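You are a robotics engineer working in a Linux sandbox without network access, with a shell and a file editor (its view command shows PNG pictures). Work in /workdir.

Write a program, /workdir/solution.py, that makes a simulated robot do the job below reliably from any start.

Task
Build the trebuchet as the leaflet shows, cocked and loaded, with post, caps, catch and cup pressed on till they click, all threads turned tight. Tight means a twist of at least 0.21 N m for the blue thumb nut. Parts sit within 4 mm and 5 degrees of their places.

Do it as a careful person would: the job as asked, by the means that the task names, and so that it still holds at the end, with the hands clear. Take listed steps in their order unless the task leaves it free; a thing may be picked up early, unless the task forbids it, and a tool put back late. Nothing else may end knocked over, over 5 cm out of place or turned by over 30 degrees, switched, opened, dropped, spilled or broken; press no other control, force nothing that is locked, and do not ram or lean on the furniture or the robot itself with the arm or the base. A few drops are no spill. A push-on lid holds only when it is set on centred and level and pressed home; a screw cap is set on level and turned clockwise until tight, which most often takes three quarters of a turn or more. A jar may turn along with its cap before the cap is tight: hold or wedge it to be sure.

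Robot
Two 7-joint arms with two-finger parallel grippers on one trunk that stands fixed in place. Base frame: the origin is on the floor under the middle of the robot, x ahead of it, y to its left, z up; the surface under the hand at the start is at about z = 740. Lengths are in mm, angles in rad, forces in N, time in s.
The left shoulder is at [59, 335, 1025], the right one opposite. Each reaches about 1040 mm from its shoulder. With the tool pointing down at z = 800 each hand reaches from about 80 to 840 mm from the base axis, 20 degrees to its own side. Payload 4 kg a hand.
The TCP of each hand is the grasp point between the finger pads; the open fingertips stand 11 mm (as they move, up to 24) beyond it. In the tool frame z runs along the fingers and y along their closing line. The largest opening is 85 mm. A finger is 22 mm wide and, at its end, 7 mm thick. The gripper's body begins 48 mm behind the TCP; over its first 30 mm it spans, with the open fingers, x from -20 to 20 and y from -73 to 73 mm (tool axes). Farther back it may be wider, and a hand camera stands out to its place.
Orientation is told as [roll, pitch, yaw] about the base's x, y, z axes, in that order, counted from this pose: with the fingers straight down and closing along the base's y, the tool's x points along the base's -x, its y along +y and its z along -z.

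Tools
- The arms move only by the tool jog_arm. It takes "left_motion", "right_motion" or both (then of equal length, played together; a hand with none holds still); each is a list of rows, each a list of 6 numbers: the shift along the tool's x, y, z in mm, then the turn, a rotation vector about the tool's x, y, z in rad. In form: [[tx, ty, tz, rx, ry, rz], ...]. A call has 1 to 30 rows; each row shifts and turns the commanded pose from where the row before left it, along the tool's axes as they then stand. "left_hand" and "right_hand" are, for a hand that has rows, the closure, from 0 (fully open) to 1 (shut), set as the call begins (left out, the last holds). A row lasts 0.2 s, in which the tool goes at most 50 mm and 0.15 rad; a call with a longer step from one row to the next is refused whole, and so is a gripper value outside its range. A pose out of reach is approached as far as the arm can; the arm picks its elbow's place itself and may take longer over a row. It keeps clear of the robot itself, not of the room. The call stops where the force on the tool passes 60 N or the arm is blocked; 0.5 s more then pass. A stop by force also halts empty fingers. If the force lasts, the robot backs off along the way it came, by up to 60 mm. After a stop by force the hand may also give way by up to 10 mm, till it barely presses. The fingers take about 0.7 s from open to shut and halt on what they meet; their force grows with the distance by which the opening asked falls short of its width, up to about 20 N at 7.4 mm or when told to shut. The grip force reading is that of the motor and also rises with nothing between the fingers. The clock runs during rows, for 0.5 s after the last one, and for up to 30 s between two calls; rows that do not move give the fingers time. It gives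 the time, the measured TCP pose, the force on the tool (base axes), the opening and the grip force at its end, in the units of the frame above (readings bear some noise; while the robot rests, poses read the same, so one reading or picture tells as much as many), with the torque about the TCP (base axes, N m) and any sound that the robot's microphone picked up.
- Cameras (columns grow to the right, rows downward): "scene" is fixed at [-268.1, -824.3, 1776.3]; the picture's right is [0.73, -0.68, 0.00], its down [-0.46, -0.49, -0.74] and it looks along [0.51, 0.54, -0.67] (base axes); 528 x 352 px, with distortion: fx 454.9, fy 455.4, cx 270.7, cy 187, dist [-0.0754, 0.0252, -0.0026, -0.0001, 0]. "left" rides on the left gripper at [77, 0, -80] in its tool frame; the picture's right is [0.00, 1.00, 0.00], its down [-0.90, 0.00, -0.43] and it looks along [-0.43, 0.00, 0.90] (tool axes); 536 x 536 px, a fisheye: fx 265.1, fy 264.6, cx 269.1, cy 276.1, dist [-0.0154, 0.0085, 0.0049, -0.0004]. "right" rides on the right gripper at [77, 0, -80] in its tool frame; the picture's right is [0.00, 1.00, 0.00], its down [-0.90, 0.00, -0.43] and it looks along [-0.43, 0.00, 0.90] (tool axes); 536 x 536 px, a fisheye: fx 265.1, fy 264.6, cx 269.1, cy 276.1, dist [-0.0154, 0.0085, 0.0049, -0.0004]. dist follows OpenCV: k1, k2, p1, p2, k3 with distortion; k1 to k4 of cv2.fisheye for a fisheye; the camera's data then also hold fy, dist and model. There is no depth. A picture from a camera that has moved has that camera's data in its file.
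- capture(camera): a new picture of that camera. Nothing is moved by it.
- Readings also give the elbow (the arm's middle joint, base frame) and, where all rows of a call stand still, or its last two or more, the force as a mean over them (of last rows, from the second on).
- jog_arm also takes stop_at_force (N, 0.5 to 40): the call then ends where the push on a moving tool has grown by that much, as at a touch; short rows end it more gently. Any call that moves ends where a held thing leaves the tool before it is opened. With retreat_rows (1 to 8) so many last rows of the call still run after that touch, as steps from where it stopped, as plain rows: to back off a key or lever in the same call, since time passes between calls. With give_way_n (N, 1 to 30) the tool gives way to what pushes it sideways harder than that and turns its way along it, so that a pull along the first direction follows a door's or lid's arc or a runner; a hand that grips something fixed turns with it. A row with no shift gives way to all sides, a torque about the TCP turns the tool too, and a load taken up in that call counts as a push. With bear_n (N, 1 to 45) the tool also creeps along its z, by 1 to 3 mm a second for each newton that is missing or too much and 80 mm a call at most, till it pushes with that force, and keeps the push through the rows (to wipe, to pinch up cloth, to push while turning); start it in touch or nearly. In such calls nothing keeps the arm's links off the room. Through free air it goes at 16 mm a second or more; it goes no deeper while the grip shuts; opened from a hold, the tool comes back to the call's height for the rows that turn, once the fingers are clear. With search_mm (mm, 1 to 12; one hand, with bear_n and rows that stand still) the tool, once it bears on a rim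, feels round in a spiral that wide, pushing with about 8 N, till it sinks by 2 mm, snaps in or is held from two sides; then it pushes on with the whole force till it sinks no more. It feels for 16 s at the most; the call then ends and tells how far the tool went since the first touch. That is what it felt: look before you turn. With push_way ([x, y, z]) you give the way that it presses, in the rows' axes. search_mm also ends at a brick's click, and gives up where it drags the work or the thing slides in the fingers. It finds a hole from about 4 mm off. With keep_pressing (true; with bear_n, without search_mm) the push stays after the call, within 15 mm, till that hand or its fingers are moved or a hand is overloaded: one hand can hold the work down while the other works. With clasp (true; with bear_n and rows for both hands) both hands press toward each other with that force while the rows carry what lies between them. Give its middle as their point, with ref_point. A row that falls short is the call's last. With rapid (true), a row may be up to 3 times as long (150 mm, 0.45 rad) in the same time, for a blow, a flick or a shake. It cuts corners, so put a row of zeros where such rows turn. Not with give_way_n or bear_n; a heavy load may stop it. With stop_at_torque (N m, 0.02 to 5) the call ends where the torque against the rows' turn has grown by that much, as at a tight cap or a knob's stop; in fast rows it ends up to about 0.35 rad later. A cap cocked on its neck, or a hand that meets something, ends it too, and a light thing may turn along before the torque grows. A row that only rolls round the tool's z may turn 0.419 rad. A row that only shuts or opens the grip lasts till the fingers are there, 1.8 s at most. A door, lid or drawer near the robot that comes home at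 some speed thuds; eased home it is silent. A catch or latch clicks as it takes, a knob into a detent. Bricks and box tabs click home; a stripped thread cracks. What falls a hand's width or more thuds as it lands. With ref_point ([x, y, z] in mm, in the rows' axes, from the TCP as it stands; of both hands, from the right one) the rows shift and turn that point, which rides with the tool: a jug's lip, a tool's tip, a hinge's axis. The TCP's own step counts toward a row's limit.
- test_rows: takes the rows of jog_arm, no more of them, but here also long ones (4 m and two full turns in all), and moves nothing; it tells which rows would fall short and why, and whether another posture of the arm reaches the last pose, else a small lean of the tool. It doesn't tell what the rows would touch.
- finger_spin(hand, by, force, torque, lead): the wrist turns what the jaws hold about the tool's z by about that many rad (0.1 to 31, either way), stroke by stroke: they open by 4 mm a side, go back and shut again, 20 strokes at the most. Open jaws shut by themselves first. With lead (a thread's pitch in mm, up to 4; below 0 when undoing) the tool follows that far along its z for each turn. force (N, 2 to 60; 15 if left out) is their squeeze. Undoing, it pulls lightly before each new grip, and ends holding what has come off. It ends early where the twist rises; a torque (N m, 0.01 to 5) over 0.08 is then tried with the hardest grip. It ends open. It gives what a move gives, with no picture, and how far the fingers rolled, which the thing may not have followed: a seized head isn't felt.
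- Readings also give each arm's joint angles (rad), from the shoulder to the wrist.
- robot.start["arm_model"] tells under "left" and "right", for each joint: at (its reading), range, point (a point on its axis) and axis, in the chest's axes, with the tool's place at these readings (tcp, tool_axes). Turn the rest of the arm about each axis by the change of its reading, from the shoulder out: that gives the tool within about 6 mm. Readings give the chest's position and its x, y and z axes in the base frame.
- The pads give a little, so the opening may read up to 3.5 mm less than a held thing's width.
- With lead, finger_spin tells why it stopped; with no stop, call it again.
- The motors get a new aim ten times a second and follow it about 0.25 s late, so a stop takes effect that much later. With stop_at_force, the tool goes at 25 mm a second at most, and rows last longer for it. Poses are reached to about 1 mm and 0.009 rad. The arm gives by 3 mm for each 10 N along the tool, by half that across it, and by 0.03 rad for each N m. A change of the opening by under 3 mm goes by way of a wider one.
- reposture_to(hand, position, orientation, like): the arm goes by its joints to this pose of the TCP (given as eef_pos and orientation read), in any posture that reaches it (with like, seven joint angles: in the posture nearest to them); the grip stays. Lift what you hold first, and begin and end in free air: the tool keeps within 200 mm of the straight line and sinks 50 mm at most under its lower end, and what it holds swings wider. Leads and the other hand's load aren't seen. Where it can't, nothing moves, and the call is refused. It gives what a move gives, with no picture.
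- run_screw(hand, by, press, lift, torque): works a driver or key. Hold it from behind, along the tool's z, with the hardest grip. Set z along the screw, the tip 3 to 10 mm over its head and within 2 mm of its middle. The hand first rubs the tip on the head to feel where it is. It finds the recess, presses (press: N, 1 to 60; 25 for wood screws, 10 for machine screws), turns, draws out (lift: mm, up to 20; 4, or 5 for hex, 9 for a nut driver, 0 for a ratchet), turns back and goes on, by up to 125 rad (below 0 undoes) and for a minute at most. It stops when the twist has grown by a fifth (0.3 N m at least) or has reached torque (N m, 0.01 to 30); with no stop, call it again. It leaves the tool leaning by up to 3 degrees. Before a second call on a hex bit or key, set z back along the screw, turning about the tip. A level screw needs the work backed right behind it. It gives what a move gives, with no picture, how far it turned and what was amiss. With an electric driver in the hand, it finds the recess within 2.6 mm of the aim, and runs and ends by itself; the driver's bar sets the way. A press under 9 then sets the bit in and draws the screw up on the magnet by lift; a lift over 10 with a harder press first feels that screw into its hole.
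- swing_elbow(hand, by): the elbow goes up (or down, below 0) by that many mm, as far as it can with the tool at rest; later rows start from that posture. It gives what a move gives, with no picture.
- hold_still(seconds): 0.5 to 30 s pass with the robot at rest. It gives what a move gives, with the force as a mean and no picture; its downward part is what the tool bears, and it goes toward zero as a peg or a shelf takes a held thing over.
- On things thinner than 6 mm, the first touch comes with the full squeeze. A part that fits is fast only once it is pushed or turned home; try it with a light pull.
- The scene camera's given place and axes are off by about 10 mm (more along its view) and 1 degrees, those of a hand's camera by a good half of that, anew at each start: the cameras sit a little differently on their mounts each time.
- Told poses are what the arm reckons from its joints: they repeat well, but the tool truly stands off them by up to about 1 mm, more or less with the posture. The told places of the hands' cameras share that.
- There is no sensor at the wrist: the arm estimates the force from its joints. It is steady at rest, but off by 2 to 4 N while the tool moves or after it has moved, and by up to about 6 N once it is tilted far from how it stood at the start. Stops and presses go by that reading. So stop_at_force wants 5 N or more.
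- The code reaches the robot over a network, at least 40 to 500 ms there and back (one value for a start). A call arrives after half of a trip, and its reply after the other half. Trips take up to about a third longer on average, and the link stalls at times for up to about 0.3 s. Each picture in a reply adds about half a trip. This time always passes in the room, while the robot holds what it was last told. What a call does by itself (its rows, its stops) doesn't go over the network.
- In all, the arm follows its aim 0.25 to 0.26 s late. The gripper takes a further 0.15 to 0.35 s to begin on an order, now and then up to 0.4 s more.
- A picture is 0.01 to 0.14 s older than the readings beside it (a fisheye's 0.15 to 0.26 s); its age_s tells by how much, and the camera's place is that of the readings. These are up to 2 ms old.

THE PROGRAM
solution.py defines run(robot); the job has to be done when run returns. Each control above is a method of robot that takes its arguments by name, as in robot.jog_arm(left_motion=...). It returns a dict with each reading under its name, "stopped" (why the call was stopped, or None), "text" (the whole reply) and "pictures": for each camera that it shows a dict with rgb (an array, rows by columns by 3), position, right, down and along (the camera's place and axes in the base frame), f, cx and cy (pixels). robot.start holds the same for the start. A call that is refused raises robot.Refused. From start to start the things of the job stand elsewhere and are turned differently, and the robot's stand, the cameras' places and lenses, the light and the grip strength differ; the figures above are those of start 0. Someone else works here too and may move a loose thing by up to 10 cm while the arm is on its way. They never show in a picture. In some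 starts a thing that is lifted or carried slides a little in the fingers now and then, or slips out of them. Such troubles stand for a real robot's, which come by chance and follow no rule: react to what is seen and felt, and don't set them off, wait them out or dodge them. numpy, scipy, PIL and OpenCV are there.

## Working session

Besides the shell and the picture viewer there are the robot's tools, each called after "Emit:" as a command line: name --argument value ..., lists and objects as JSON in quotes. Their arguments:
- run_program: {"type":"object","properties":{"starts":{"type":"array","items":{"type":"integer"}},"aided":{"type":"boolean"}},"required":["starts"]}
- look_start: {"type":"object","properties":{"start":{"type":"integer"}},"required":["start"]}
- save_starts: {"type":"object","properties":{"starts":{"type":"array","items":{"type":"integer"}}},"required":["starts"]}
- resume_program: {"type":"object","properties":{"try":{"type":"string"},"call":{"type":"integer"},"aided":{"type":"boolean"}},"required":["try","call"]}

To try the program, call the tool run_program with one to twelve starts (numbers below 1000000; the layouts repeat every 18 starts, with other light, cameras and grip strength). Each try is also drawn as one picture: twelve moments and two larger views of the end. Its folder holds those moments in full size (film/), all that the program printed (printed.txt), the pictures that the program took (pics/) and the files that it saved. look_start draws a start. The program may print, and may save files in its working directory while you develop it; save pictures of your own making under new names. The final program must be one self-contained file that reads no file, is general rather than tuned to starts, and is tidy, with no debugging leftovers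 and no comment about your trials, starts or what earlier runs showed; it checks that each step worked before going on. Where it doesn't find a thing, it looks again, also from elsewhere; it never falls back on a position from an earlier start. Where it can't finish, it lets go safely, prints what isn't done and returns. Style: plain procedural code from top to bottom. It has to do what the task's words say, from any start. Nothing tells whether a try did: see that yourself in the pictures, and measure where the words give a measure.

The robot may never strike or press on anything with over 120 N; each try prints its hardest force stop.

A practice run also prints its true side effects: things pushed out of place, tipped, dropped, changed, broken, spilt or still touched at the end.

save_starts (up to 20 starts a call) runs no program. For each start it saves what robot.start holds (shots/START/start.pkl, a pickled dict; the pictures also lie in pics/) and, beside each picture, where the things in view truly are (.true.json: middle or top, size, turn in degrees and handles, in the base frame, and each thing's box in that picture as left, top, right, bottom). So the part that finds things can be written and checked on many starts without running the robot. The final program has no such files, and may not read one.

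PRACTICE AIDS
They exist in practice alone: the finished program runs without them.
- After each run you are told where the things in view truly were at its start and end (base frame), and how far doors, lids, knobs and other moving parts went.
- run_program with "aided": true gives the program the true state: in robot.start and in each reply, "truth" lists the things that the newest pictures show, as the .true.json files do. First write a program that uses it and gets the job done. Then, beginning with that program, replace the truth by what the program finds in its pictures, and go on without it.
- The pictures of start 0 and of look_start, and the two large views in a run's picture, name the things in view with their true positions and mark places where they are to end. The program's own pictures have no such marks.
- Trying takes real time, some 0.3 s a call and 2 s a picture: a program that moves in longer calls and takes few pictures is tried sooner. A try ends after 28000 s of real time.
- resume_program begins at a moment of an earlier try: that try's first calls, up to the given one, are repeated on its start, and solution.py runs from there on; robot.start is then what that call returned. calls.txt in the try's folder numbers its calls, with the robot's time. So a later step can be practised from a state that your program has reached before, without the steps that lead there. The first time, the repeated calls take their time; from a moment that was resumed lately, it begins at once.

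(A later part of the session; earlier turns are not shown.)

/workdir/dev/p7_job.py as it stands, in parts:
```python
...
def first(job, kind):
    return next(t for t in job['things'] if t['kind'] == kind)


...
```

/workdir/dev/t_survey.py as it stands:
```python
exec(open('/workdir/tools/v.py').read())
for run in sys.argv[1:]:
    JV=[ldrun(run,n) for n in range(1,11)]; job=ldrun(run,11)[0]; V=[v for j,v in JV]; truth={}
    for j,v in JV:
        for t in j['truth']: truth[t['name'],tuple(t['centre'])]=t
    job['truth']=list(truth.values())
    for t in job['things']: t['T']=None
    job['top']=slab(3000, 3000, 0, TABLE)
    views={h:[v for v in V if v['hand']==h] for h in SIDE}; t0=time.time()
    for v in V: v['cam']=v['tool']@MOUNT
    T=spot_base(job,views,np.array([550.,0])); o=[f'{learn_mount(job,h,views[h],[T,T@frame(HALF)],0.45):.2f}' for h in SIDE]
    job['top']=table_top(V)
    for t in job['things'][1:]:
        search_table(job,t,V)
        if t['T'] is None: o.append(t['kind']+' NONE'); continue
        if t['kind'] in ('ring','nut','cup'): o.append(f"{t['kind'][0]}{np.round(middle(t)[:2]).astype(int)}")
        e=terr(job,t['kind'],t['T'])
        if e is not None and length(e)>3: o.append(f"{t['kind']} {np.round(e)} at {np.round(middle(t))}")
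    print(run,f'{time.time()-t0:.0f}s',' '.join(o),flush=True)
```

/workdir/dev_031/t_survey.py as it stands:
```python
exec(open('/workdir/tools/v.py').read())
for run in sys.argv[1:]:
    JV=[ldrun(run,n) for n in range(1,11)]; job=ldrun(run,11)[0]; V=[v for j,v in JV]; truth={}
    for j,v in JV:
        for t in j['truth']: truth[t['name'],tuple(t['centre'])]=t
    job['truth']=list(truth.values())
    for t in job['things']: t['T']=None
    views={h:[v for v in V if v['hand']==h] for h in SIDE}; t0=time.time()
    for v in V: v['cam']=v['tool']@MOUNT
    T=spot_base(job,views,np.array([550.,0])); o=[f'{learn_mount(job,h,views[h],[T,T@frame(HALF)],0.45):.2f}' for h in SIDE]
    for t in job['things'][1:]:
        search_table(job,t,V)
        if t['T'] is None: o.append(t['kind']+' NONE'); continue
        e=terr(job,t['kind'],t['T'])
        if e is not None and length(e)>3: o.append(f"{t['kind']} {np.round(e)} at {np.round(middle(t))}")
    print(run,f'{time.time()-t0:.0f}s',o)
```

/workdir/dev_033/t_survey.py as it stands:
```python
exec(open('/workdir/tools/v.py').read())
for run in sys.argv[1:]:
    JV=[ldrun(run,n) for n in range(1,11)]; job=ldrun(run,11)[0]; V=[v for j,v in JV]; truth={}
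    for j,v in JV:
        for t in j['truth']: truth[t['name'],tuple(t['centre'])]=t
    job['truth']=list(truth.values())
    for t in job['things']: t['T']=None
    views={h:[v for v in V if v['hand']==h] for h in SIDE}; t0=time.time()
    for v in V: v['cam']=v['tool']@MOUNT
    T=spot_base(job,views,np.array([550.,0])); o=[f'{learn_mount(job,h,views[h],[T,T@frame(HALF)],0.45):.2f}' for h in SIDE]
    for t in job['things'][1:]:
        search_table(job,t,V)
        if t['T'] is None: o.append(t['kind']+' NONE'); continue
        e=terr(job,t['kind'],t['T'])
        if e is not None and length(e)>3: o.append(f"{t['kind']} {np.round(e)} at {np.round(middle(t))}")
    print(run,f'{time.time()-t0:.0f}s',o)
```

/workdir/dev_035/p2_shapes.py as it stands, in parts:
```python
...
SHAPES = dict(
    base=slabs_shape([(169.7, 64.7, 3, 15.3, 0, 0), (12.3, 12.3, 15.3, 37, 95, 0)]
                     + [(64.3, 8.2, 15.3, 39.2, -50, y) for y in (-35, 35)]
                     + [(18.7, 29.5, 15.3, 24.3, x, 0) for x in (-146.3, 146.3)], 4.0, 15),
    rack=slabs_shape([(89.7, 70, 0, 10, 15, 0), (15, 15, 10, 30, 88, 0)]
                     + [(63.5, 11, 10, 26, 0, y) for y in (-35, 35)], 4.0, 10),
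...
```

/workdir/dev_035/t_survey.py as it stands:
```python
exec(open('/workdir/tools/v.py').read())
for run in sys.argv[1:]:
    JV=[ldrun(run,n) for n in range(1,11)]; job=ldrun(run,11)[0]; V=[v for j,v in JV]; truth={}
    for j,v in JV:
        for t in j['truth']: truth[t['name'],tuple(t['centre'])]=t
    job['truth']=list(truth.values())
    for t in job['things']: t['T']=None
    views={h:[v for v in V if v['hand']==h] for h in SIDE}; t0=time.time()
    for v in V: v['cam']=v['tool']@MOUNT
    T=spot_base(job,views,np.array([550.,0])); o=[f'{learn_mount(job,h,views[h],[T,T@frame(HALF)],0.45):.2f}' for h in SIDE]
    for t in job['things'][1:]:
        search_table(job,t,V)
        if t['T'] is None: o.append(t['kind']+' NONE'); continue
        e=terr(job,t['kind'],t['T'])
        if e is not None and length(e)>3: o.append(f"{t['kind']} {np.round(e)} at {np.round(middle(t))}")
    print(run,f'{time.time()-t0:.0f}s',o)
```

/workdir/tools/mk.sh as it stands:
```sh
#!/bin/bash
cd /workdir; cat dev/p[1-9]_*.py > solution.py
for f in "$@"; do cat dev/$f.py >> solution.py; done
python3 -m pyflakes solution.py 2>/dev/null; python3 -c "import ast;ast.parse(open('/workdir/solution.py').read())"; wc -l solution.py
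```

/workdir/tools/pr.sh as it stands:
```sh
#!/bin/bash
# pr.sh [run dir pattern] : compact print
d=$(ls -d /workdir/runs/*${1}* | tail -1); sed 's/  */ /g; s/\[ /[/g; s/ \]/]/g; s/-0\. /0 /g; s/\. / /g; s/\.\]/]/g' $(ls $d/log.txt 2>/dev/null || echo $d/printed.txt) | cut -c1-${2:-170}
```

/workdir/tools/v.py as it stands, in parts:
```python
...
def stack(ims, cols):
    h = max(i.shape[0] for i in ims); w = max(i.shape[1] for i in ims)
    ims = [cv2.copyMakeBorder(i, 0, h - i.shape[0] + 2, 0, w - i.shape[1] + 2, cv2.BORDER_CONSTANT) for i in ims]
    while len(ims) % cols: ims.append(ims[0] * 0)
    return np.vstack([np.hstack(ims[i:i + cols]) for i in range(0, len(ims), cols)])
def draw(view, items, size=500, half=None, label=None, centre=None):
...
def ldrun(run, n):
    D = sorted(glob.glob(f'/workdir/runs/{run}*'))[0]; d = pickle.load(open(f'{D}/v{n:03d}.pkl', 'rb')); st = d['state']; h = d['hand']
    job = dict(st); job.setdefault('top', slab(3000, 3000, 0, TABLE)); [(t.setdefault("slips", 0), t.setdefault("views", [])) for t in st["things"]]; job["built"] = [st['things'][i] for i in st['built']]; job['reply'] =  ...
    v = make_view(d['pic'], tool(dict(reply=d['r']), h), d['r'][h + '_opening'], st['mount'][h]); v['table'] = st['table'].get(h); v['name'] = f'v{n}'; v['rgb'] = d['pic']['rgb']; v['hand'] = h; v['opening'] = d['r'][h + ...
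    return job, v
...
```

```bash
cd /workdir; (nice -n 19 python3 dev/t_survey.py $(ls runs | grep -E "^03[0-5]_start" | grep -v ^034 | tac) > tmp/s_all.txt 2>&1 &) ; tools/pr.sh 035_start102 170 | awk -F'[[s]' '$2>=301 && $2<=620' | grep -v "judge tie 3\|down free" ; tools/pr.sh 035_start106 170 | awk -F'[[s]' '$2>=584 && $2<=660'
```

```text
[301s c157 v35] SEEK None
[301s c157 v35] TAKE tie left cost4.9 w14.0 tips[6 0 1.9] [421.5 288.8 766.4] y38 t0.0 
[314s c160 v36] judge tie 1 1 q0.88 [426.2 292.9 740] y-142 t0.0 err[0.2 -0.1 0.6]
[321s c165 v37] BACK_OFF False
[321s c165 v37] NOT TAKEN 26.0 
[321s c165 v37] TAKE tie left cost5.1 w14.0 tips[0 0 1.9] [426.2 292.9 766.4] y-142 t0.0 
[338s c169 v38] judge tie 1 1 q0.00 [427.5 294.6 740] y40 t0.0 err[33.5 82.6 0.6]
[354s c180 v41] SEEK None
[354s c180 v41] NOT TAKEN 85.2 
[354s c180 v41] TAKE tie left cost6.9 w14.0 tips[0 0 6.1] [390.2 215.2 769.9] y-133 t12.8 
[376s c184 v42] judge tie 1 1 q0.84 [395.7 210.6 740.1] y47 t14.3 err[0.9 -0.6 0.6]
[388s c193 v43] NOT TAKEN 26.0 
[405s c204 v46] SEEK None
[405s c204 v46] TAKE tie left cost9.8 w14.0 tips[0 0 3.3] [403.6 202.3 767.8] y41 t4.5 
[426s c207 v47] judge tie 1 1 q0.87 [405.3 200.3 740] y-139 t6.5 err[0 -0.3 0.6]
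[436s c214 v48] taken 13.9 [-1 0 -0.7]
[447s c218 v49] inhand s0.66 [-0.2 0.3 -0.6] [0.7 0.6 -0.4] err[0 0.6 0.4] tilt2
[456s c225 v50] judge tie 1 1 q0.82 [520.9 59.6 785] y-1 t0.2 err[-0.1 -0.4 0.6]
[456s c225 v50] IS_SEATED True
[456s c225 v50] DROPTEST tie dropped ok 198
[456s c225 v50] TAKE tie left cost10.9 w14.0 tips[-24 0 5.9] [438.5 136.9 778.3] y10 t10.5 RELAY [408 224 749.2] y0 t0.0
[475s c230 v51] judge tie 1 1 q0.71 [458.3 139.1 755.9] y10 t9.3 err[4.6 0.9 -1.6] tilt11
[484s c237 v52] taken 13.9 [0 0 0.6]
[488s c240 v53] inhand s0.59 [2.6 0.1 -4.2] [0.2 -6.7 0] err[4.6 0.2 1.9] tilt2
[492s c242 v53] down TOUCH [-0.2 -0.4 6.7] r0.0 F [-0.8 0.2 1.7]
[493s c243 v53] press 8 {} [0.3 -0.2 -0.2] F [-1 0.5 8.6]
[495s c246 v54] inhand s0.57 [2.3 0 -3.9] [-0.5 -6.7 -0.3] err[4.4 0.5 2.4] tilt5
[498s c248 v54] down TOUCH [-0.4 0.6 6.4] r0.5 F [0 -0.7 0.8]
[499s c249 v54] press 8 {} [0.2 -0.1 -0.1] F [-1.3 0.6 6.4]
[502s c252 v55] inhand s0.66 [3.3 0.7 -5] [2.2 -6.5 0.2] err[5.9 0.5 4] tilt5
[504s c254 v55] down TOUCH [-0.2 0.1 7.6] r0.4 F [0.3 1.4 1.2]
[506s c255 v55] press 8 {} [0.3 -0.3 -0.3] F [-0.2 2.3 8.3]
[508s c258 v56] inhand s0.61 [3.1 0 -4.9] [-0.1 -6.4 -0.1] err[5.4 -0.2 3.5] tilt6
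[511s c260 v56] down TOUCH [0.5 0.1 7.5] r0.4 F [-0.1 0.5 0.7]
[512s c261 v56] press 8 {} [0.3 -0.2 -0.2] F [-1.1 0.6 8.2]
[513s c262 v56] PUT False
[518s c265 v57] inhand s0.74 [-4.7 -0.1 -1.1] [-0.3 -0.3 -0] err[0.5 0.2 1.4] tilt10
[522s c267 v57] down TOUCH [0.5 -0.7 1.4] r0.4 F [-0.3 1.1 1.9]
[544s c281 v60] judge base 3 10 q0.36 [519.5 -41.2 740] y-91 t0.0 err[-0.5 -0.2 2.1]
[544s c281 v60] SEEK_BASE None
[544s c281 v60] TAKE tie left cost11.7 w14.0 tips[-30 0 5.9] [432.2 134.5 780.9] y10 t8.8 RELAY [408 224 749.2] y45 t0.0
[563s c285 v61] judge tie 1 1 q0.98 [457.2 138.7 757.7] y10 t9.1 err[-0.5 -0.3 1.2] tilt10
[573s c292 v62] taken 13.9 [0.8 0 -0.2]
[578s c295 v63] inhand s0.63 [0.3 -0.5 -0.1] [-0.8 0.1 0.8] err[0.1 0.2 1.2] tilt2
[581s c297 v63] down TOUCH [0.1 -0.1 0.3] r0.3 F [-0.2 1.1 0.5]
[585s c300 v63] TAKE tie left cost4.1 w14.0 tips[0 0 0.6] [408 224 765.4] y45 t0.0 
[588s c303 v64] judge tie 1 1 q0.95 [408.5 224.5 740.3] y-134 t0.0 err[-0.5 0.5 0.9]
[598s c310 v65] taken 13.9 [-0.3 0 0]
[609s c314 v66] inhand s0.68 [0 0.1 -0.5] [0.1 0.1 -0.1] err[-0.7 0.2 0.4] tilt1
[614s c316 v66] down TOUCH [0.3 0.5 0.6] r0.2 F [-0.4 0 0.7]
[619s c321 v67] judge tie 1 1 q0.75 [520.6 -42.4 785] y-1 t0.1 err[0.6 -0.4 0.6]
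[619s c321 v67] IS_SEATED True
[619s c321 v67] TAKE post left cost0.3 w16 tips[0 3.6 113.5] [424.7 357.8 877.1] y-28 t15.0 
[584s c302 v60] TAKE catch right cost10.8 w37.5 tips[-2.1 0 9.5] [408 20.5 771] y90 t45.0 RELAY [420 -52 740] y0 t0.0
[597s c304 v60] > reposture_to {'hand': 'left', 'position': [330, 450, 1060], 'orientation': [0, 0, 0.7], 'like': [-0.4, 0.1, 0, 1.8, 0, 1.3, 2.8]} 
[602s c307 v61] judge catch 1 1 q0.56 [406.5 46.3 752.6] y96 t90.0 err[-0.5 1 1.6] tilt90
[606s c309 v61] down free [0.5 0.7 -0.3] r0.3 F [-0.5 -2.1 1]
[612s c314 v62] taken 37.6 [0.5 0 0.6]
[618s c315 v62] PUT False
[624s c318 v63] inhand s0.77 [0.9 0.1 -0.9] [-0.2 -0.5 -0.5] err[-1.1 -0.3 2.1] tilt90
[626s c320 v63] down free [-0.5 0.4 0.6] r0.2 F [-0.2 -1.3 6.6]
[644s c327 v63] > reposture_to {'hand': 'right', 'position': [330, -450, 1060], 'orientation': [0, 0, -0.7], 'like': [-0.4, 0.1, 0, 1.8, 0, 1.3, 2.8]} 
[660s c336 v66] judge base 3 10 q0.21 [565.4 -42.1 740] y-92 t0.0 err[-1.6 -0.1 2.1]
[660s c336 v66] SEEK_BASE None
[660s c336 v66] TAKE catch right cost10.4 w37.5 tips[4.2 0 11.6] [406.7 18.1 765.2] y90 t45.0 RELAY [420 -52 740] y-90 t0.0
```

```bash
cd /workdir; tools/mk.sh hooks; rm -rf dev_036; cp -r dev dev_036; (sleep 300; ps aux --sort=-%cpu | head -8 | cut -c1-150 > tmp/ps.txt; free -m >> tmp/ps.txt) > /dev/null 2>&1 &
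```

```text
1770 solution.py
```

Emit:
run_program --starts '[112,113,114,115,116,117,118,119,120,121,122,123]' --aided true

```text
start 112: the program ran to its end; ended at 1123 s after 426 calls; force stops 0; side effects: none; picture: runs/036_start112/film.png
truly, at the start (base frame, mm): trebuchet base middle [519.0, -87.0, 759.0], turned -89.0 degrees; ballast block middle [398.0, -313.0, 755.0], turned 58.0 degrees; ballast block middle [427.0, -406.0, 755.0], turned -124.0 degrees; tower frame middle [593.0, 265.0, 830.0], turned -99.0 degrees; tower frame middle [662.0, 253.0, 830.0], turned -99.0 degrees; cross tie middle [465.0, 150.0, 744.0], turned -135.0 degrees; cross tie middle [416.0, 301.0, 744.0], turned -113.0 degrees; throwing arm middle [656.0, -78.0, 779.0], turned -90.0 degrees; counterweight disc middle [735.0, -436.0, 744.0], turned -140.0 degrees; counterweight disc middle [537.0, -528.0, 744.0], turned 53.0 degrees; counterweight disc middle [363.0, -235.0, 744.0], turned 37.0 degrees; contest ball middle [518.0, -359.0, 766.0], turned -137.0 degrees; bearing cap middle [399.0, -61.0, 747.0], turned 169.0 degrees; bearing cap middle [472.0, 412.0, 747.0], turned 130.0 degrees; catch post middle [419.0, 75.0, 817.0], turned 136.0 degrees; arm catch middle [390.0, -137.0, 754.0], turned -133.0 degrees
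truly, at the end (base frame, mm): trebuchet base middle [519.0, -87.0, 759.0], turned -89.0 degrees; ballast block middle [517.0, 60.0, 770.0], turned 91.0 degrees; ballast block middle [521.0, -233.0, 770.0], turned -89.0 degrees; tower frame middle [483.0, -38.0, 835.0], turned -89.0 degrees; tower frame middle [553.0, -36.0, 835.0], turned -89.0 degrees; cross tie middle [519.0, -88.0, 789.0], turned -179.0 degrees; cross tie middle [518.0, 14.0, 789.0], turned -179.0 degrees; throwing arm middle [521.0, -102.0, 928.0], turned -89.0 degrees; counterweight disc middle [518.0, 27.0, 935.0], turned 56.0 degrees; counterweight disc middle [518.0, 28.0, 917.0], turned -111.0 degrees; counterweight disc middle [518.0, 28.0, 926.0], turned -23.0 degrees; contest ball middle [523.0, -237.0, 954.0], turned 43.0 degrees; bearing cap middle [482.0, -38.0, 913.0], turned 92.0 degrees; bearing cap middle [553.0, -36.0, 913.0], turned 91.0 degrees; catch post middle [521.0, -182.0, 832.0], turned 90.0 degrees; arm catch middle [521.0, -182.0, 914.0], turned 90.0 degrees
The trebuchet is built.
real 1997 cpu 93 sim 1122.9 looks 84

start 113: the program ran to its end; ended at 1065 s after 430 calls; force stops 0; side effects: none; picture: runs/036_start113/film.png
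truly, at the start (base frame, mm): trebuchet base middle [592.0, -106.0, 759.0], turned -92.0 degrees; ballast block middle [547.0, -512.0, 755.0], turned -109.0 degrees; ballast block middle [476.0, -142.0, 755.0], turned -29.0 degrees; tower frame middle [658.0, 220.0, 830.0], turned -87.0 degrees; tower frame middle [728.0, 224.0, 830.0], turned -87.0 degrees; cross tie middle [556.0, 376.0, 744.0], turned -3.0 degrees; cross tie middle [519.0, 142.0, 744.0], turned -145.0 degrees; throwing arm middle [735.0, -113.0, 779.0], turned -92.0 degrees; counterweight disc middle [787.0, -506.0, 744.0], turned 150.0 degrees; counterweight disc middle [468.0, -489.0, 744.0], turned 77.0 degrees; counterweight disc middle [728.0, -331.0, 744.0], turned 108.0 degrees; contest ball middle [676.0, -470.0, 766.0], turned 147.0 degrees; bearing cap middle [440.0, -3.0, 747.0], turned 73.0 degrees; bearing cap middle [805.0, 160.0, 747.0], turned -131.0 degrees; catch post middle [690.0, 248.0, 827.0], turned 35.0 degrees; arm catch middle [511.0, 207.0, 754.0], turned 115.0 degrees
truly, at the end (base frame, mm): trebuchet base middle [592.0, -106.0, 759.0], turned -92.0 degrees; ballast block middle [596.0, 40.0, 770.0], turned -92.0 degrees; ballast block middle [588.0, -253.0, 770.0], turned -92.0 degrees; tower frame middle [628.0, -57.0, 835.0], turned -92.0 degrees; tower frame middle [558.0, -56.0, 835.0], turned -91.0 degrees; cross tie middle [594.0, -6.0, 789.0], turned 179.0 degrees; cross tie middle [592.0, -108.0, 789.0], turned 179.0 degrees; throwing arm middle [591.0, -122.0, 928.0], turned -91.0 degrees; counterweight disc middle [594.0, 9.0, 935.0], turned 149.0 degrees; counterweight disc middle [594.0, 9.0, 917.0], turned -89.0 degrees; counterweight disc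 middle [594.0, 8.0, 926.0], turned 46.0 degrees; contest ball middle [589.0, -257.0, 954.0], turned -34.0 degrees; bearing cap middle [629.0, -57.0, 913.0], turned -91.0 degrees; bearing cap middle [558.0, -56.0, 913.0], turned -91.0 degrees; catch post middle [589.0, -201.0, 832.0], turned 87.0 degrees; arm catch middle [589.0, -201.0, 914.0], turned 88.0 degrees
The trebuchet is built.
real 1965 cpu 96 sim 1065.4 looks 84

start 114: the program ran to its end; ended at 1199 s after 466 calls; force stops 0; side effects: none; picture: runs/036_start114/film.png
truly, at the start (base frame, mm): trebuchet base middle [645.0, 59.0, 759.0], turned -89.0 degrees; ballast block middle [625.0, -168.0, 755.0], turned 28.0 degrees; ballast block middle [545.0, -211.0, 755.0], turned -176.0 degrees; tower frame middle [708.0, 379.0, 830.0], turned -94.0 degrees; tower frame middle [778.0, 374.0, 830.0], turned -94.0 degrees; cross tie middle [511.0, 275.0, 744.0], turned -123.0 degrees; cross tie middle [510.0, -20.0, 744.0], turned 136.0 degrees; throwing arm middle [778.0, 74.0, 779.0], turned -91.0 degrees; counterweight disc middle [821.0, -139.0, 744.0], turned -45.0 degrees; counterweight disc middle [506.0, -113.0, 744.0], turned 131.0 degrees; counterweight disc middle [621.0, -308.0, 744.0], turned -37.0 degrees; contest ball middle [747.0, -184.0, 766.0], turned -79.0 degrees; bearing cap middle [697.0, 488.0, 747.0], turned 168.0 degrees; bearing cap middle [497.0, 466.0, 747.0], turned 167.0 degrees; catch post middle [537.0, 157.0, 817.0], turned -159.0 degrees; arm catch middle [597.0, 362.0, 754.0], turned 17.0 degrees
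truly, at the end (base frame, mm): trebuchet base middle [652.0, 90.0, 759.0], turned -89.0 degrees; ballast block middle [650.0, 236.0, 770.0], turned 92.0 degrees; ballast block middle [653.0, -57.0, 770.0], turned -89.0 degrees; tower frame middle [616.0, 139.0, 835.0], turned -89.0 degrees; tower frame middle [686.0, 140.0, 835.0], turned -89.0 degrees; cross tie middle [651.0, 88.0, 789.0], turned 1.0 degrees; cross tie middle [650.0, 191.0, 789.0], turned -179.0 degrees; throwing arm middle [652.0, 75.0, 928.0], turned -89.0 degrees; counterweight disc middle [649.0, 205.0, 935.0], turned 2.0 degrees; counterweight disc middle [648.0, 205.0, 917.0], turned 13.0 degrees; counterweight disc middle [648.0, 205.0, 926.0], turned 25.0 degrees; contest ball middle [655.0, -60.0, 954.0], turned -78.0 degrees; bearing cap middle [616.0, 139.0, 913.0], turned -89.0 degrees; bearing cap middle [686.0, 140.0, 913.0], turned -89.0 degrees; catch post middle [653.0, -5.0, 832.0], turned -90.0 degrees; arm catch middle [653.0, -5.0, 914.0], turned 91.0 degrees
The trebuchet is built.
real 2155 cpu 140 sim 1199.2 looks 97

start 115: the program ran to its end; ended at 1215 s after 481 calls; force stops 0; side effects: none; picture: runs/036_start115/film.png
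truly, at the start (base frame, mm): trebuchet base middle [589.0, -103.0, 759.0], turned -94.0 degrees; ballast block middle [493.0, -392.0, 755.0], turned -15.0 degrees; ballast block middle [595.0, -333.0, 755.0], turned 11.0 degrees; tower frame middle [683.0, 255.0, 830.0], turned -100.0 degrees; tower frame middle [752.0, 243.0, 830.0], turned -100.0 degrees; cross tie middle [480.0, 153.0, 744.0], turned 153.0 degrees; cross tie middle [481.0, 27.0, 744.0], turned 84.0 degrees; throwing arm middle [749.0, -78.0, 779.0], turned -89.0 degrees; counterweight disc middle [773.0, -434.0, 744.0], turned -74.0 degrees; counterweight disc middle [454.0, -494.0, 744.0], turned -79.0 degrees; counterweight disc middle [465.0, -134.0, 744.0], turned -174.0 degrees; contest ball middle [555.0, -501.0, 766.0], turned -142.0 degrees; bearing cap middle [573.0, 244.0, 747.0], turned 64.0 degrees; bearing cap middle [629.0, 415.0, 747.0], turned -136.0 degrees; catch post middle [493.0, 223.0, 817.0], turned -43.0 degrees; arm catch middle [568.0, 179.0, 754.0], turned -90.0 degrees
truly, at the end (base frame, mm): trebuchet base middle [589.0, -102.0, 759.0], turned -94.0 degrees; ballast block middle [579.0, -249.0, 770.0], turned 87.0 degrees; ballast block middle [599.0, 44.0, 770.0], turned 87.0 degrees; tower frame middle [558.0, -51.0, 835.0], turned -94.0 degrees; tower frame middle [628.0, -55.0, 835.0], turned -94.0 degrees; cross tie middle [589.0, -104.0, 789.0], turned -4.0 degrees; cross tie middle [596.0, -2.0, 789.0], turned 176.0 degrees; throwing arm middle [589.0, -118.0, 928.0], turned -94.0 degrees; counterweight disc middle [597.0, 11.0, 935.0], turned -48.0 degrees; counterweight disc middle [597.0, 11.0, 926.0], turned 108.0 degrees; counterweight disc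 middle [597.0, 11.0, 917.0], turned -146.0 degrees; contest ball middle [581.0, -253.0, 954.0], turned 35.0 degrees; bearing cap middle [558.0, -51.0, 913.0], turned 86.0 degrees; bearing cap middle [628.0, -55.0, 913.0], turned 86.0 degrees; catch post middle [583.0, -197.0, 832.0], turned -94.0 degrees; arm catch middle [583.0, -197.0, 914.0], turned -94.0 degrees
The trebuchet is built.
real 2125 cpu 111 sim 1214.5 looks 95

start 116: the program ran to its end; ended at 971 s after 423 calls; force stops 0; side effects: none; picture: runs/036_start116/film.png
truly, at the start (base frame, mm): trebuchet base middle [571.0, 73.0, 759.0], turned -90.0 degrees; ballast block middle [725.0, -155.0, 755.0], turned -17.0 degrees; ballast block middle [379.0, -8.0, 755.0], turned -170.0 degrees; tower frame middle [607.0, 375.0, 830.0], turned -90.0 degrees; tower frame middle [677.0, 375.0, 830.0], turned -90.0 degrees; cross tie middle [538.0, 416.0, 744.0], turned -99.0 degrees; cross tie middle [430.0, 233.0, 744.0], turned 11.0 degrees; throwing arm middle [710.0, 40.0, 779.0], turned -87.0 degrees; counterweight disc middle [419.0, 71.0, 744.0], turned -111.0 degrees; counterweight disc middle [503.0, -161.0, 744.0], turned 8.0 degrees; counterweight disc middle [401.0, -373.0, 744.0], turned -141.0 degrees; contest ball middle [518.0, -379.0, 766.0], turned 163.0 degrees; bearing cap middle [663.0, 501.0, 747.0], turned -78.0 degrees; bearing cap middle [429.0, 137.0, 747.0], turned -87.0 degrees; catch post middle [429.0, 377.0, 817.0], turned -153.0 degrees; arm catch middle [410.0, 310.0, 754.0], turned -163.0 degrees
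truly, at the end (base frame, mm): trebuchet base middle [571.0, 73.0, 759.0], turned -90.0 degrees; ballast block middle [572.0, 220.0, 770.0], turned -90.0 degrees; ballast block middle [571.0, -74.0, 770.0], turned -90.0 degrees; tower frame middle [536.0, 124.0, 835.0], turned -90.0 degrees; tower frame middle [607.0, 123.0, 835.0], turned -90.0 degrees; cross tie middle [571.0, 72.0, 789.0], turned -1.0 degrees; cross tie middle [572.0, 174.0, 789.0], turned 0.0 degrees; throwing arm middle [572.0, 58.0, 928.0], turned -90.0 degrees; counterweight disc middle [573.0, 188.0, 926.0], turned 128.0 degrees; counterweight disc middle [573.0, 188.0, 917.0], turned -112.0 degrees; counterweight disc middle [573.0, 189.0, 935.0], turned -141.0 degrees; contest ball middle [572.0, -77.0, 954.0], turned -18.0 degrees; bearing cap middle [607.0, 123.0, 913.0], turned -90.0 degrees; bearing cap middle [536.0, 124.0, 913.0], turned 90.0 degrees; catch post middle [571.0, -22.0, 832.0], turned -91.0 degrees; arm catch middle [571.0, -22.0, 914.0], turned -90.0 degrees
The trebuchet is built.
real 1886 cpu 93 sim 970.6 looks 84

start 117: the program ran to its end; ended at 1326 s after 486 calls; force stops 0; side effects: none; picture: runs/036_start117/film.png
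truly, at the start (base frame, mm): trebuchet base middle [507.0, -140.0, 759.0], turned -89.0 degrees; ballast block middle [455.0, -448.0, 755.0], turned 169.0 degrees; ballast block middle [393.0, -258.0, 755.0], turned 179.0 degrees; tower frame middle [561.0, 173.0, 830.0], turned -88.0 degrees; tower frame middle [631.0, 176.0, 830.0], turned -88.0 degrees; cross tie middle [466.0, 309.0, 744.0], turned -85.0 degrees; cross tie middle [359.0, 40.0, 744.0], turned -122.0 degrees; throwing arm middle [652.0, -103.0, 779.0], turned -90.0 degrees; counterweight disc middle [620.0, -302.0, 744.0], turned -80.0 degrees; counterweight disc middle [414.0, -380.0, 744.0], turned -170.0 degrees; counterweight disc middle [498.0, -539.0, 744.0], turned -33.0 degrees; contest ball middle [383.0, -128.0, 766.0], turned 86.0 degrees; bearing cap middle [429.0, 62.0, 747.0], turned 167.0 degrees; bearing cap middle [730.0, 217.0, 747.0], turned 102.0 degrees; catch post middle [645.0, 303.0, 817.0], turned -121.0 degrees; arm catch middle [417.0, 140.0, 754.0], turned -148.0 degrees
truly, at the end (base frame, mm): trebuchet base middle [524.0, -208.0, 759.0], turned -89.0 degrees; ballast block middle [527.0, -355.0, 770.0], turned 91.0 degrees; ballast block middle [522.0, -62.0, 770.0], turned 91.0 degrees; tower frame middle [558.0, -158.0, 835.0], turned 91.0 degrees; tower frame middle [487.0, -159.0, 835.0], turned -89.0 degrees; cross tie middle [522.0, -108.0, 790.0], turned -180.0 degrees; cross tie middle [524.0, -209.0, 790.0], turned -180.0 degrees; throwing arm middle [524.0, -224.0, 928.0], turned -90.0 degrees; counterweight disc middle [524.0, -93.0, 926.0], turned 11.0 degrees; counterweight disc middle [525.0, -93.0, 935.0], turned -36.0 degrees; counterweight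 disc middle [525.0, -93.0, 917.0], turned 162.0 degrees; contest ball middle [525.0, -359.0, 954.0], turned -4.0 degrees; bearing cap middle [558.0, -158.0, 913.0], turned 91.0 degrees; bearing cap middle [487.0, -159.0, 913.0], turned 91.0 degrees; catch post middle [525.0, -303.0, 832.0], turned -89.0 degrees; arm catch middle [525.0, -303.0, 914.0], turned 91.0 degrees
The trebuchet is built.
real 2210 cpu 139 sim 1326.2 looks 99

start 118: the program ran to its end; ended at 1158 s after 432 calls; force stops 0; side effects: none; picture: runs/036_start118/film.png
truly, at the start (base frame, mm): trebuchet base middle [566.0, -73.0, 759.0], turned -92.0 degrees; ballast block middle [769.0, -446.0, 755.0], turned -105.0 degrees; ballast block middle [525.0, -306.0, 755.0], turned -86.0 degrees; tower frame middle [588.0, 259.0, 830.0], turned -87.0 degrees; tower frame middle [658.0, 262.0, 830.0], turned -87.0 degrees; cross tie middle [496.0, 171.0, 744.0], turned 116.0 degrees; cross tie middle [428.0, 138.0, 744.0], turned -95.0 degrees; throwing arm middle [702.0, -53.0, 779.0], turned -90.0 degrees; counterweight disc middle [415.0, -68.0, 744.0], turned -61.0 degrees; counterweight disc middle [486.0, -394.0, 744.0], turned -51.0 degrees; counterweight disc middle [710.0, -236.0, 744.0], turned -103.0 degrees; contest ball middle [634.0, -463.0, 766.0], turned -177.0 degrees; bearing cap middle [734.0, 359.0, 747.0], turned 122.0 degrees; bearing cap middle [521.0, 413.0, 747.0], turned -157.0 degrees; catch post middle [722.0, 181.0, 817.0], turned 27.0 degrees; arm catch middle [454.0, 2.0, 754.0], turned -28.0 degrees
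truly, at the end (base frame, mm): trebuchet base middle [566.0, -72.0, 759.0], turned -92.0 degrees; ballast block middle [572.0, 74.0, 770.0], turned -93.0 degrees; ballast block middle [560.0, -219.0, 770.0], turned 87.0 degrees; tower frame middle [533.0, -21.0, 835.0], turned -92.0 degrees; tower frame middle [603.0, -23.0, 835.0], turned -92.0 degrees; cross tie middle [570.0, 29.0, 789.0], turned 178.0 degrees; cross tie middle [566.0, -73.0, 789.0], turned 178.0 degrees; throwing arm middle [565.0, -87.0, 928.0], turned -92.0 degrees; counterweight disc middle [570.0, 42.0, 917.0], turned 177.0 degrees; counterweight disc middle [569.0, 42.0, 926.0], turned 142.0 degrees; counterweight disc middle [569.0, 43.0, 935.0], turned -167.0 degrees; contest ball middle [561.0, -222.0, 954.0], turned 0.0 degrees; bearing cap middle [533.0, -21.0, 913.0], turned -93.0 degrees; bearing cap middle [603.0, -23.0, 913.0], turned -93.0 degrees; catch post middle [562.0, -167.0, 832.0], turned 88.0 degrees; arm catch middle [562.0, -167.0, 914.0], turned -92.0 degrees
The trebuchet is built.
real 2040 cpu 104 sim 1157.8 looks 85

start 119: the program ran to its end; ended at 627 s after 293 calls; force stops 0; side effects: none; picture: runs/036_start119/film.png
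truly, at the start (base frame, mm): trebuchet base middle [507.0, 0.0, 759.0], turned -90.0 degrees; ballast block middle [437.0, -358.0, 755.0], turned 118.0 degrees; ballast block middle [346.0, -18.0, 755.0], turned 1.0 degrees; tower frame middle [553.0, 344.0, 830.0], turned -90.0 degrees; tower frame middle [623.0, 345.0, 830.0], turned -90.0 degrees; cross tie middle [407.0, 268.0, 744.0], turned 167.0 degrees; cross tie middle [440.0, 352.0, 744.0], turned 87.0 degrees; throwing arm middle [637.0, 77.0, 778.0], turned 91.0 degrees; counterweight disc middle [539.0, -413.0, 744.0], turned 105.0 degrees; counterweight disc middle [542.0, -232.0, 744.0], turned -7.0 degrees; counterweight disc middle [626.0, -158.0, 744.0], turned -123.0 degrees; contest ball middle [699.0, -265.0, 766.0], turned -156.0 degrees; bearing cap middle [392.0, 77.0, 747.0], turned 163.0 degrees; bearing cap middle [731.0, 299.0, 747.0], turned 3.0 degrees; catch post middle [362.0, 124.0, 817.0], turned -3.0 degrees; arm catch middle [366.0, 346.0, 754.0], turned -152.0 degrees
truly, at the end (base frame, mm): trebuchet base middle [507.0, 0.0, 759.0], turned -90.0 degrees; ballast block middle [507.0, 147.0, 770.0], turned 90.0 degrees; ballast block middle [507.0, -146.0, 770.0], turned 90.0 degrees; tower frame middle [542.0, 50.0, 835.0], turned -90.0 degrees; tower frame middle [472.0, 50.0, 835.0], turned -90.0 degrees; cross tie middle [507.0, -1.0, 789.0], turned 0.0 degrees; cross tie middle [507.0, 102.0, 790.0], turned -180.0 degrees; throwing arm middle [506.0, 20.0, 860.0], turned 90.0 degrees; counterweight disc middle [539.0, -413.0, 744.0], turned 105.0 degrees; counterweight disc middle [542.0, -232.0, 744.0], turned -7.0 degrees; counterweight disc middle [626.0, -158.0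, 744.0], turned -123.0 degrees; contest ball middle [699.0, -265.0, 766.0], turned -156.0 degrees; bearing cap middle [392.0, 77.0, 747.0], turned 163.0 degrees; bearing cap middle [731.0, 299.0, 747.0], turned 3.0 degrees; catch post middle [507.0, -95.0, 832.0], turned 90.0 degrees; arm catch middle [366.0, 346.0, 754.0], turned -152.0 degrees
Not done: arm, catch, cap, cap, disc, disc, disc, nut, cup, ball
real 1176 cpu 162 sim 626.7 looks 70

start 120: the program ran to its end; ended at 1136 s after 436 calls; force stops 0; side effects: none; picture: runs/036_start120/film.png
truly, at the start (base frame, mm): trebuchet base middle [520.0, -41.0, 759.0], turned -91.0 degrees; ballast block middle [435.0, -426.0, 755.0], turned -84.0 degrees; ballast block middle [700.0, -390.0, 755.0], turned -150.0 degrees; tower frame middle [525.0, 323.0, 830.0], turned -91.0 degrees; tower frame middle [595.0, 322.0, 830.0], turned -91.0 degrees; cross tie middle [426.0, 293.0, 744.0], turned 38.0 degrees; cross tie middle [392.0, 205.0, 744.0], turned -136.0 degrees; throwing arm middle [656.0, -66.0, 779.0], turned -89.0 degrees; counterweight disc middle [523.0, -405.0, 744.0], turned 99.0 degrees; counterweight disc middle [587.0, -456.0, 744.0], turned 71.0 degrees; counterweight disc middle [456.0, -302.0, 744.0], turned -118.0 degrees; contest ball middle [396.0, -147.0, 766.0], turned -47.0 degrees; bearing cap middle [409.0, 125.0, 747.0], turned 119.0 degrees; bearing cap middle [732.0, 295.0, 747.0], turned 109.0 degrees; catch post middle [427.0, 356.0, 817.0], turned -118.0 degrees; arm catch middle [385.0, -26.0, 754.0], turned 148.0 degrees
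truly, at the end (base frame, mm): trebuchet base middle [520.0, -41.0, 759.0], turned -91.0 degrees; ballast block middle [518.0, -187.0, 770.0], turned 89.0 degrees; ballast block middle [523.0, 105.0, 770.0], turned -91.0 degrees; tower frame middle [556.0, 8.0, 835.0], turned -91.0 degrees; tower frame middle [485.0, 9.0, 835.0], turned -91.0 degrees; cross tie middle [520.0, -42.0, 789.0], turned -1.0 degrees; cross tie middle [521.0, 59.0, 789.0], turned 179.0 degrees; throwing arm middle [520.0, -57.0, 928.0], turned -91.0 degrees; counterweight disc middle [522.0, 73.0, 926.0], turned -70.0 degrees; counterweight disc middle [522.0, 73.0, 935.0], turned -96.0 degrees; counterweight disc middle [522.0, 73.0, 917.0], turned -178.0 degrees; contest ball middle [518.0, -192.0, 954.0], turned -137.0 degrees; bearing cap middle [485.0, 9.0, 913.0], turned -90.0 degrees; bearing cap middle [556.0, 8.0, 913.0], turned 89.0 degrees; catch post middle [518.0, -136.0, 832.0], turned -91.0 degrees; arm catch middle [518.0, -136.0, 914.0], turned 89.0 degrees
The trebuchet is built.
real 2011 cpu 96 sim 1135.7 looks 85

start 121: the program ran to its end; ended at 1213 s after 469 calls; force stops 0; side effects: none; picture: runs/036_start121/film.png
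truly, at the start (base frame, mm): trebuchet base middle [566.0, 16.0, 759.0], turned -92.0 degrees; ballast block middle [390.0, -342.0, 755.0], turned -45.0 degrees; ballast block middle [455.0, 6.0, 755.0], turned 164.0 degrees; tower frame middle [605.0, 332.0, 830.0], turned -90.0 degrees; tower frame middle [675.0, 333.0, 830.0], turned -90.0 degrees; cross tie middle [478.0, 396.0, 744.0], turned 53.0 degrees; cross tie middle [433.0, 250.0, 744.0], turned -29.0 degrees; throwing arm middle [706.0, 39.0, 779.0], turned 88.0 degrees; counterweight disc middle [403.0, -202.0, 744.0], turned 154.0 degrees; counterweight disc middle [478.0, -393.0, 744.0], turned -25.0 degrees; counterweight disc middle [449.0, -73.0, 744.0], turned -15.0 degrees; contest ball middle [488.0, -231.0, 766.0], turned 92.0 degrees; bearing cap middle [795.0, 279.0, 747.0], turned -172.0 degrees; bearing cap middle [520.0, 254.0, 747.0], turned 45.0 degrees; catch post middle [754.0, 239.0, 817.0], turned 102.0 degrees; arm catch middle [397.0, 26.0, 754.0], turned -104.0 degrees
truly, at the end (base frame, mm): trebuchet base middle [566.0, 16.0, 759.0], turned -92.0 degrees; ballast block middle [561.0, -130.0, 770.0], turned 87.0 degrees; ballast block middle [571.0, 163.0, 770.0], turned -92.0 degrees; tower frame middle [603.0, 65.0, 835.0], turned -92.0 degrees; tower frame middle [533.0, 67.0, 835.0], turned -92.0 degrees; cross tie middle [569.0, 117.0, 789.0], turned 178.0 degrees; cross tie middle [565.0, 15.0, 789.0], turned 178.0 degrees; throwing arm middle [565.0, 1.0, 928.0], turned -92.0 degrees; counterweight disc middle [569.0, 131.0, 926.0], turned 35.0 degrees; counterweight disc middle [569.0, 131.0, 935.0], turned -41.0 degrees; counterweight disc middle [569.0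, 131.0, 917.0], turned -137.0 degrees; contest ball middle [562.0, -134.0, 954.0], turned -98.0 degrees; bearing cap middle [533.0, 67.0, 913.0], turned 87.0 degrees; bearing cap middle [603.0, 65.0, 913.0], turned 88.0 degrees; catch post middle [562.0, -79.0, 832.0], turned 87.0 degrees; arm catch middle [562.0, -79.0, 914.0], turned 87.0 degrees
The trebuchet is built.
real 2114 cpu 104 sim 1213.2 looks 92

start 122: the program ran to its end; ended at 980 s after 432 calls; force stops 0; side effects: none; picture: runs/036_start122/film.png
truly, at the start (base frame, mm): trebuchet base middle [616.0, 11.0, 759.0], turned -89.0 degrees; ballast block middle [595.0, -212.0, 755.0], turned 127.0 degrees; ballast block middle [482.0, -242.0, 755.0], turned 0.0 degrees; tower frame middle [576.0, 361.0, 830.0], turned -82.0 degrees; tower frame middle [646.0, 371.0, 830.0], turned -82.0 degrees; cross tie middle [690.0, 514.0, 744.0], turned -24.0 degrees; cross tie middle [480.0, 338.0, 744.0], turned 56.0 degrees; throwing arm middle [752.0, 47.0, 779.0], turned -90.0 degrees; counterweight disc middle [754.0, -161.0, 744.0], turned 72.0 degrees; counterweight disc middle [744.0, -350.0, 744.0], turned -134.0 degrees; counterweight disc middle [504.0, 56.0, 744.0], turned 19.0 degrees; contest ball middle [747.0, -259.0, 766.0], turned 162.0 degrees; bearing cap middle [495.0, 165.0, 747.0], turned 153.0 degrees; bearing cap middle [870.0, 412.0, 747.0], turned 159.0 degrees; catch post middle [467.0, 112.0, 817.0], turned -124.0 degrees; arm catch middle [734.0, 348.0, 754.0], turned -114.0 degrees
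truly, at the end (base frame, mm): trebuchet base middle [616.0, 11.0, 759.0], turned -89.0 degrees; ballast block middle [615.0, 157.0, 770.0], turned 91.0 degrees; ballast block middle [617.0, -136.0, 770.0], turned 91.0 degrees; tower frame middle [650.0, 61.0, 835.0], turned 91.0 degrees; tower frame middle [580.0, 60.0, 835.0], turned -89.0 degrees; cross tie middle [616.0, 10.0, 789.0], turned -179.0 degrees; cross tie middle [614.0, 112.0, 789.0], turned -179.0 degrees; throwing arm middle [616.0, -4.0, 928.0], turned -89.0 degrees; counterweight disc middle [613.0, 126.0, 935.0], turned 41.0 degrees; counterweight disc middle [613.0, 125.0, 926.0], turned -160.0 degrees; counterweight disc middle [614.0, 125.0, 917.0], turned -99.0 degrees; contest ball middle [618.0, -139.0, 954.0], turned -17.0 degrees; bearing cap middle [650.0, 61.0, 913.0], turned -90.0 degrees; bearing cap middle [580.0, 60.0, 913.0], turned 91.0 degrees; catch post middle [617.0, -84.0, 832.0], turned 90.0 degrees; arm catch middle [617.0, -84.0, 914.0], turned -89.0 degrees
The trebuchet is built.
real 1938 cpu 99 sim 980.0 looks 85

start 123: the program ran to its end; ended at 1282 s after 466 calls; force stops 0; side effects: none; picture: runs/036_start123/film.png
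truly, at the start (base frame, mm): trebuchet base middle [611.0, -82.0, 759.0], turned -89.0 degrees; ballast block middle [797.0, -451.0, 755.0], turned 173.0 degrees; ballast block middle [520.0, -444.0, 755.0], turned -152.0 degrees; tower frame middle [591.0, 278.0, 830.0], turned -80.0 degrees; tower frame middle [660.0, 290.0, 830.0], turned -80.0 degrees; cross tie middle [502.0, 381.0, 744.0], turned 109.0 degrees; cross tie middle [483.0, 107.0, 744.0], turned 121.0 degrees; throwing arm middle [747.0, -45.0, 779.0], turned -88.0 degrees; counterweight disc middle [772.0, -293.0, 744.0], turned 143.0 degrees; counterweight disc middle [590.0, -328.0, 744.0], turned -131.0 degrees; counterweight disc middle [666.0, -303.0, 744.0], turned 13.0 degrees; contest ball middle [508.0, -298.0, 766.0], turned -93.0 degrees; bearing cap middle [439.0, 346.0, 747.0], turned 179.0 degrees; bearing cap middle [460.0, 191.0, 747.0], turned -105.0 degrees; catch post middle [623.0, 124.0, 817.0], turned 85.0 degrees; arm catch middle [440.0, 262.0, 754.0], turned 145.0 degrees
truly, at the end (base frame, mm): trebuchet base middle [611.0, -82.0, 759.0], turned -89.0 degrees; ballast block middle [609.0, 65.0, 770.0], turned -89.0 degrees; ballast block middle [613.0, -229.0, 770.0], turned 90.0 degrees; tower frame middle [645.0, -32.0, 835.0], turned 91.0 degrees; tower frame middle [575.0, -33.0, 835.0], turned -89.0 degrees; cross tie middle [609.0, 19.0, 789.0], turned 1.0 degrees; cross tie middle [610.0, -83.0, 789.0], turned 1.0 degrees; throwing arm middle [611.0, -97.0, 928.0], turned -89.0 degrees; counterweight disc middle [609.0, 33.0, 935.0], turned -30.0 degrees; counterweight disc middle [609.0, 33.0, 917.0], turned 108.0 degrees; counterweight disc middle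 [609.0, 32.0, 926.0], turned 44.0 degrees; contest ball middle [613.0, -232.0, 954.0], turned 79.0 degrees; bearing cap middle [645.0, -32.0, 913.0], turned -90.0 degrees; bearing cap middle [575.0, -33.0, 913.0], turned 91.0 degrees; catch post middle [612.0, -177.0, 832.0], turned 91.0 degrees; arm catch middle [612.0, -177.0, 914.0], turned 90.0 degrees
The trebuchet is built.
real 2148 cpu 107 sim 1281.4 looks 90
```

```bash
cd /workdir; cat tmp/ps.txt; wc -l tmp/s_all.txt; sed -E 's/ [cnr]\[[^]]*\]//g' tmp/s_all.txt | awk 'NF>4'; tools/pr.sh 036_start119 180 | awk '/TAKE arm/{c++} c>=1' | head -50
```

```text
USER       PID %CPU %MEM    VSZ   RSS TTY      STAT START   TIME COMMAND
               total        used        free      shared  buff/cache   available
Mem:            3984        3112         493          13         641         872
Swap:              0           0           0
42 tmp/s_all.txt
035_start103 54s 0.78 0.78 tower [-1. -2.  2.] at [674. 330. 832.]
033_start96 79s 0.80 0.81 tower [1. 3. 1.] at [779. 377. 831.]
031_start62 48s 0.73 0.73 tower [ 2. -1.  3.] at [609. 374. 833.] block [-1. -3. -0.] at [378. -11. 755.]
[387s c194 v42] TAKE arm left cost3.1 w16.2 tips[-20 0 1.9] [635.6 118.5 778.9] y-90 t2.7 
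[395s c198 v43] judge arm 1 1 q0.57 [636.9 97.3 751.6] y-89 t4.1 err[-1.5 19.2 0.7] tilt3
[400s c200 v43] down free [0.4 0.4 0.1] r0.2 F [-1.4 -2.2 0.8]
[406s c205 v44] taken 16.0 [0.1 0 -0.4]
[412s c208 v45] inhand s0.90 [0 -0.4 0.9] [-0.5 0.2 0] err[-1 19.9 -0.7] tilt3
[418s c210 v45] down free [-0.1 -1 -1.2] r0.5 F [-1.4 -1.4 4.1]
[423s c215 v46] judge arm 1 1 q0.03 [505 -17.8 900.3] y-90 t0.1 err[-1.1 -37.6 67.5] tilt35
[429s c218 v47] judge arm 2 1 q0.02 [504.9 -17.1 900.3] y-90 t0.1 err[-1.1 -37 67.5] tilt35
[429s c218 v47] judge arm 2 13 q0.03 [504.4 -16.1 897.4] y-89 t1.0 err[-2.1 -35.9 64.6] tilt35
[429s c218 v47] IS_SEATED False
[449s c229 v50] judge arm 3 10 q0.13 [496.8 9 809.8] y-99 t0.0 err[-9.2 -10.8 -77.4] tilt35
[449s c229 v50] judge arm 3 10 q0.13 [496.5 9 808.7] y-99 t4.1 err[-7.5 -10.7 -78.4] tilt35
[449s c229 v50] judge arm 3 10 q0.03 [636 84.7 816.5] y-1 t0.0 err[129.8 64.7 -70.7] tilt35
[449s c229 v50] judge arm 3 10 q0.03 [635.5 82.7 818.7] y0 t5.7 err[127.9 65 -68.3] tilt35
[522s c260 v60] judge arm 13 10 q0.06 [514.8 31 768] y-83 t0.0 
[522s c260 v60] judge arm 13 10 q0.08 [514.9 31.6 768.8] y-83 t4.7 
[522s c260 v60] judge arm 13 10 q0.09 [517.5 -34.4 809.8] y97 t0.0 
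[522s c260 v60] judge arm 13 10 q0.09 [517.8 -33.7 808.1] y97 t2.6 
[522s c260 v60] SEEK None
[592s c292 v70] judge arm 10 8 q0.11 [521.6 -18.1 768] y98 t0.0 
[592s c292 v70] judge arm 10 8 q0.12 [514.1 31.2 772] y-83 t3.8 
[592s c292 v70] judge arm 10 10 q0.13 [517.5 -34.3 809.8] y-82 t0.0 
[592s c292 v70] judge arm 10 10 q0.13 [517 -33.8 811.1] y-82 t6.1 
[627s c293 v70] real built 7
```

```bash
cd /workdir; grep -E "judge (arm|rest|rack)" runs/036_start119/log.txt | head -5; grep -E "judge (arm|rest|rack)" runs/035_start101/log.txt | head -5; cat > tmp/a.py <<'E'
exec(open('/workdir/tools/v.py').read())
ims=[]
job2,_=ldrun('036_start119',15); A=first(job2,'arm')['T']
for n in (2,3,5,10,43,45):
    job,v=ldrun('036_start119',n); 
    if n<15: v['table']=job2['table'][v['hand']]; v['cam']=v['tool']@job2['mount'][v['hand']]
    ims.append(draw(v,[(SHAPES['arm'],A,[])] if n<45 else [],536,half=268))
cv2.imwrite('/workdir/tmp/a.png',stack(ims,3))
E
python3 tmp/a.py
```

```text
[56s c33 v10]   judge rack 10 10 q0.69 [588.  342.6 740. ] y-90 t0.0 
[56s c33 v10]   judge arm 10 6 q0.35 [635.9  77.8 752.6] y89 t0.0 
[56s c33 v10]   judge arm 10 6 q0.42 [636.2  99.6 751.7] y-90 t2.7 
[56s c33 v10]   judge rest 10 10 q0.40 [632.8  16.8 740. ] y92 t0.0 
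[395s c198 v43]   judge arm 1 1 q0.57 [636.9  97.3 751.6] y-89 t4.1 err[-1.5 19.2  0.7] tilt3
[66s c34 v10]   judge rack 10 10 q0.64 [588.3 344.1 740. ] y-89 t0.0 
[66s c34 v10]   judge arm 10 6 q0.46 [636.4  78.1 752.6] y89 t0.0 
[66s c34 v10]   judge arm 10 6 q0.54 [636.8  78.1 751.9] y90 t2.5 
[66s c34 v10]   judge rest 10 10 q0.64 [632.9  18.  740. ] y91 t0.0 
[791s c356 v69]   judge arm 1 1 q0.72 [636.9  78.  751.9] y91 t3.0 err[ 0.6 -0.4  1. ] tilt3
```

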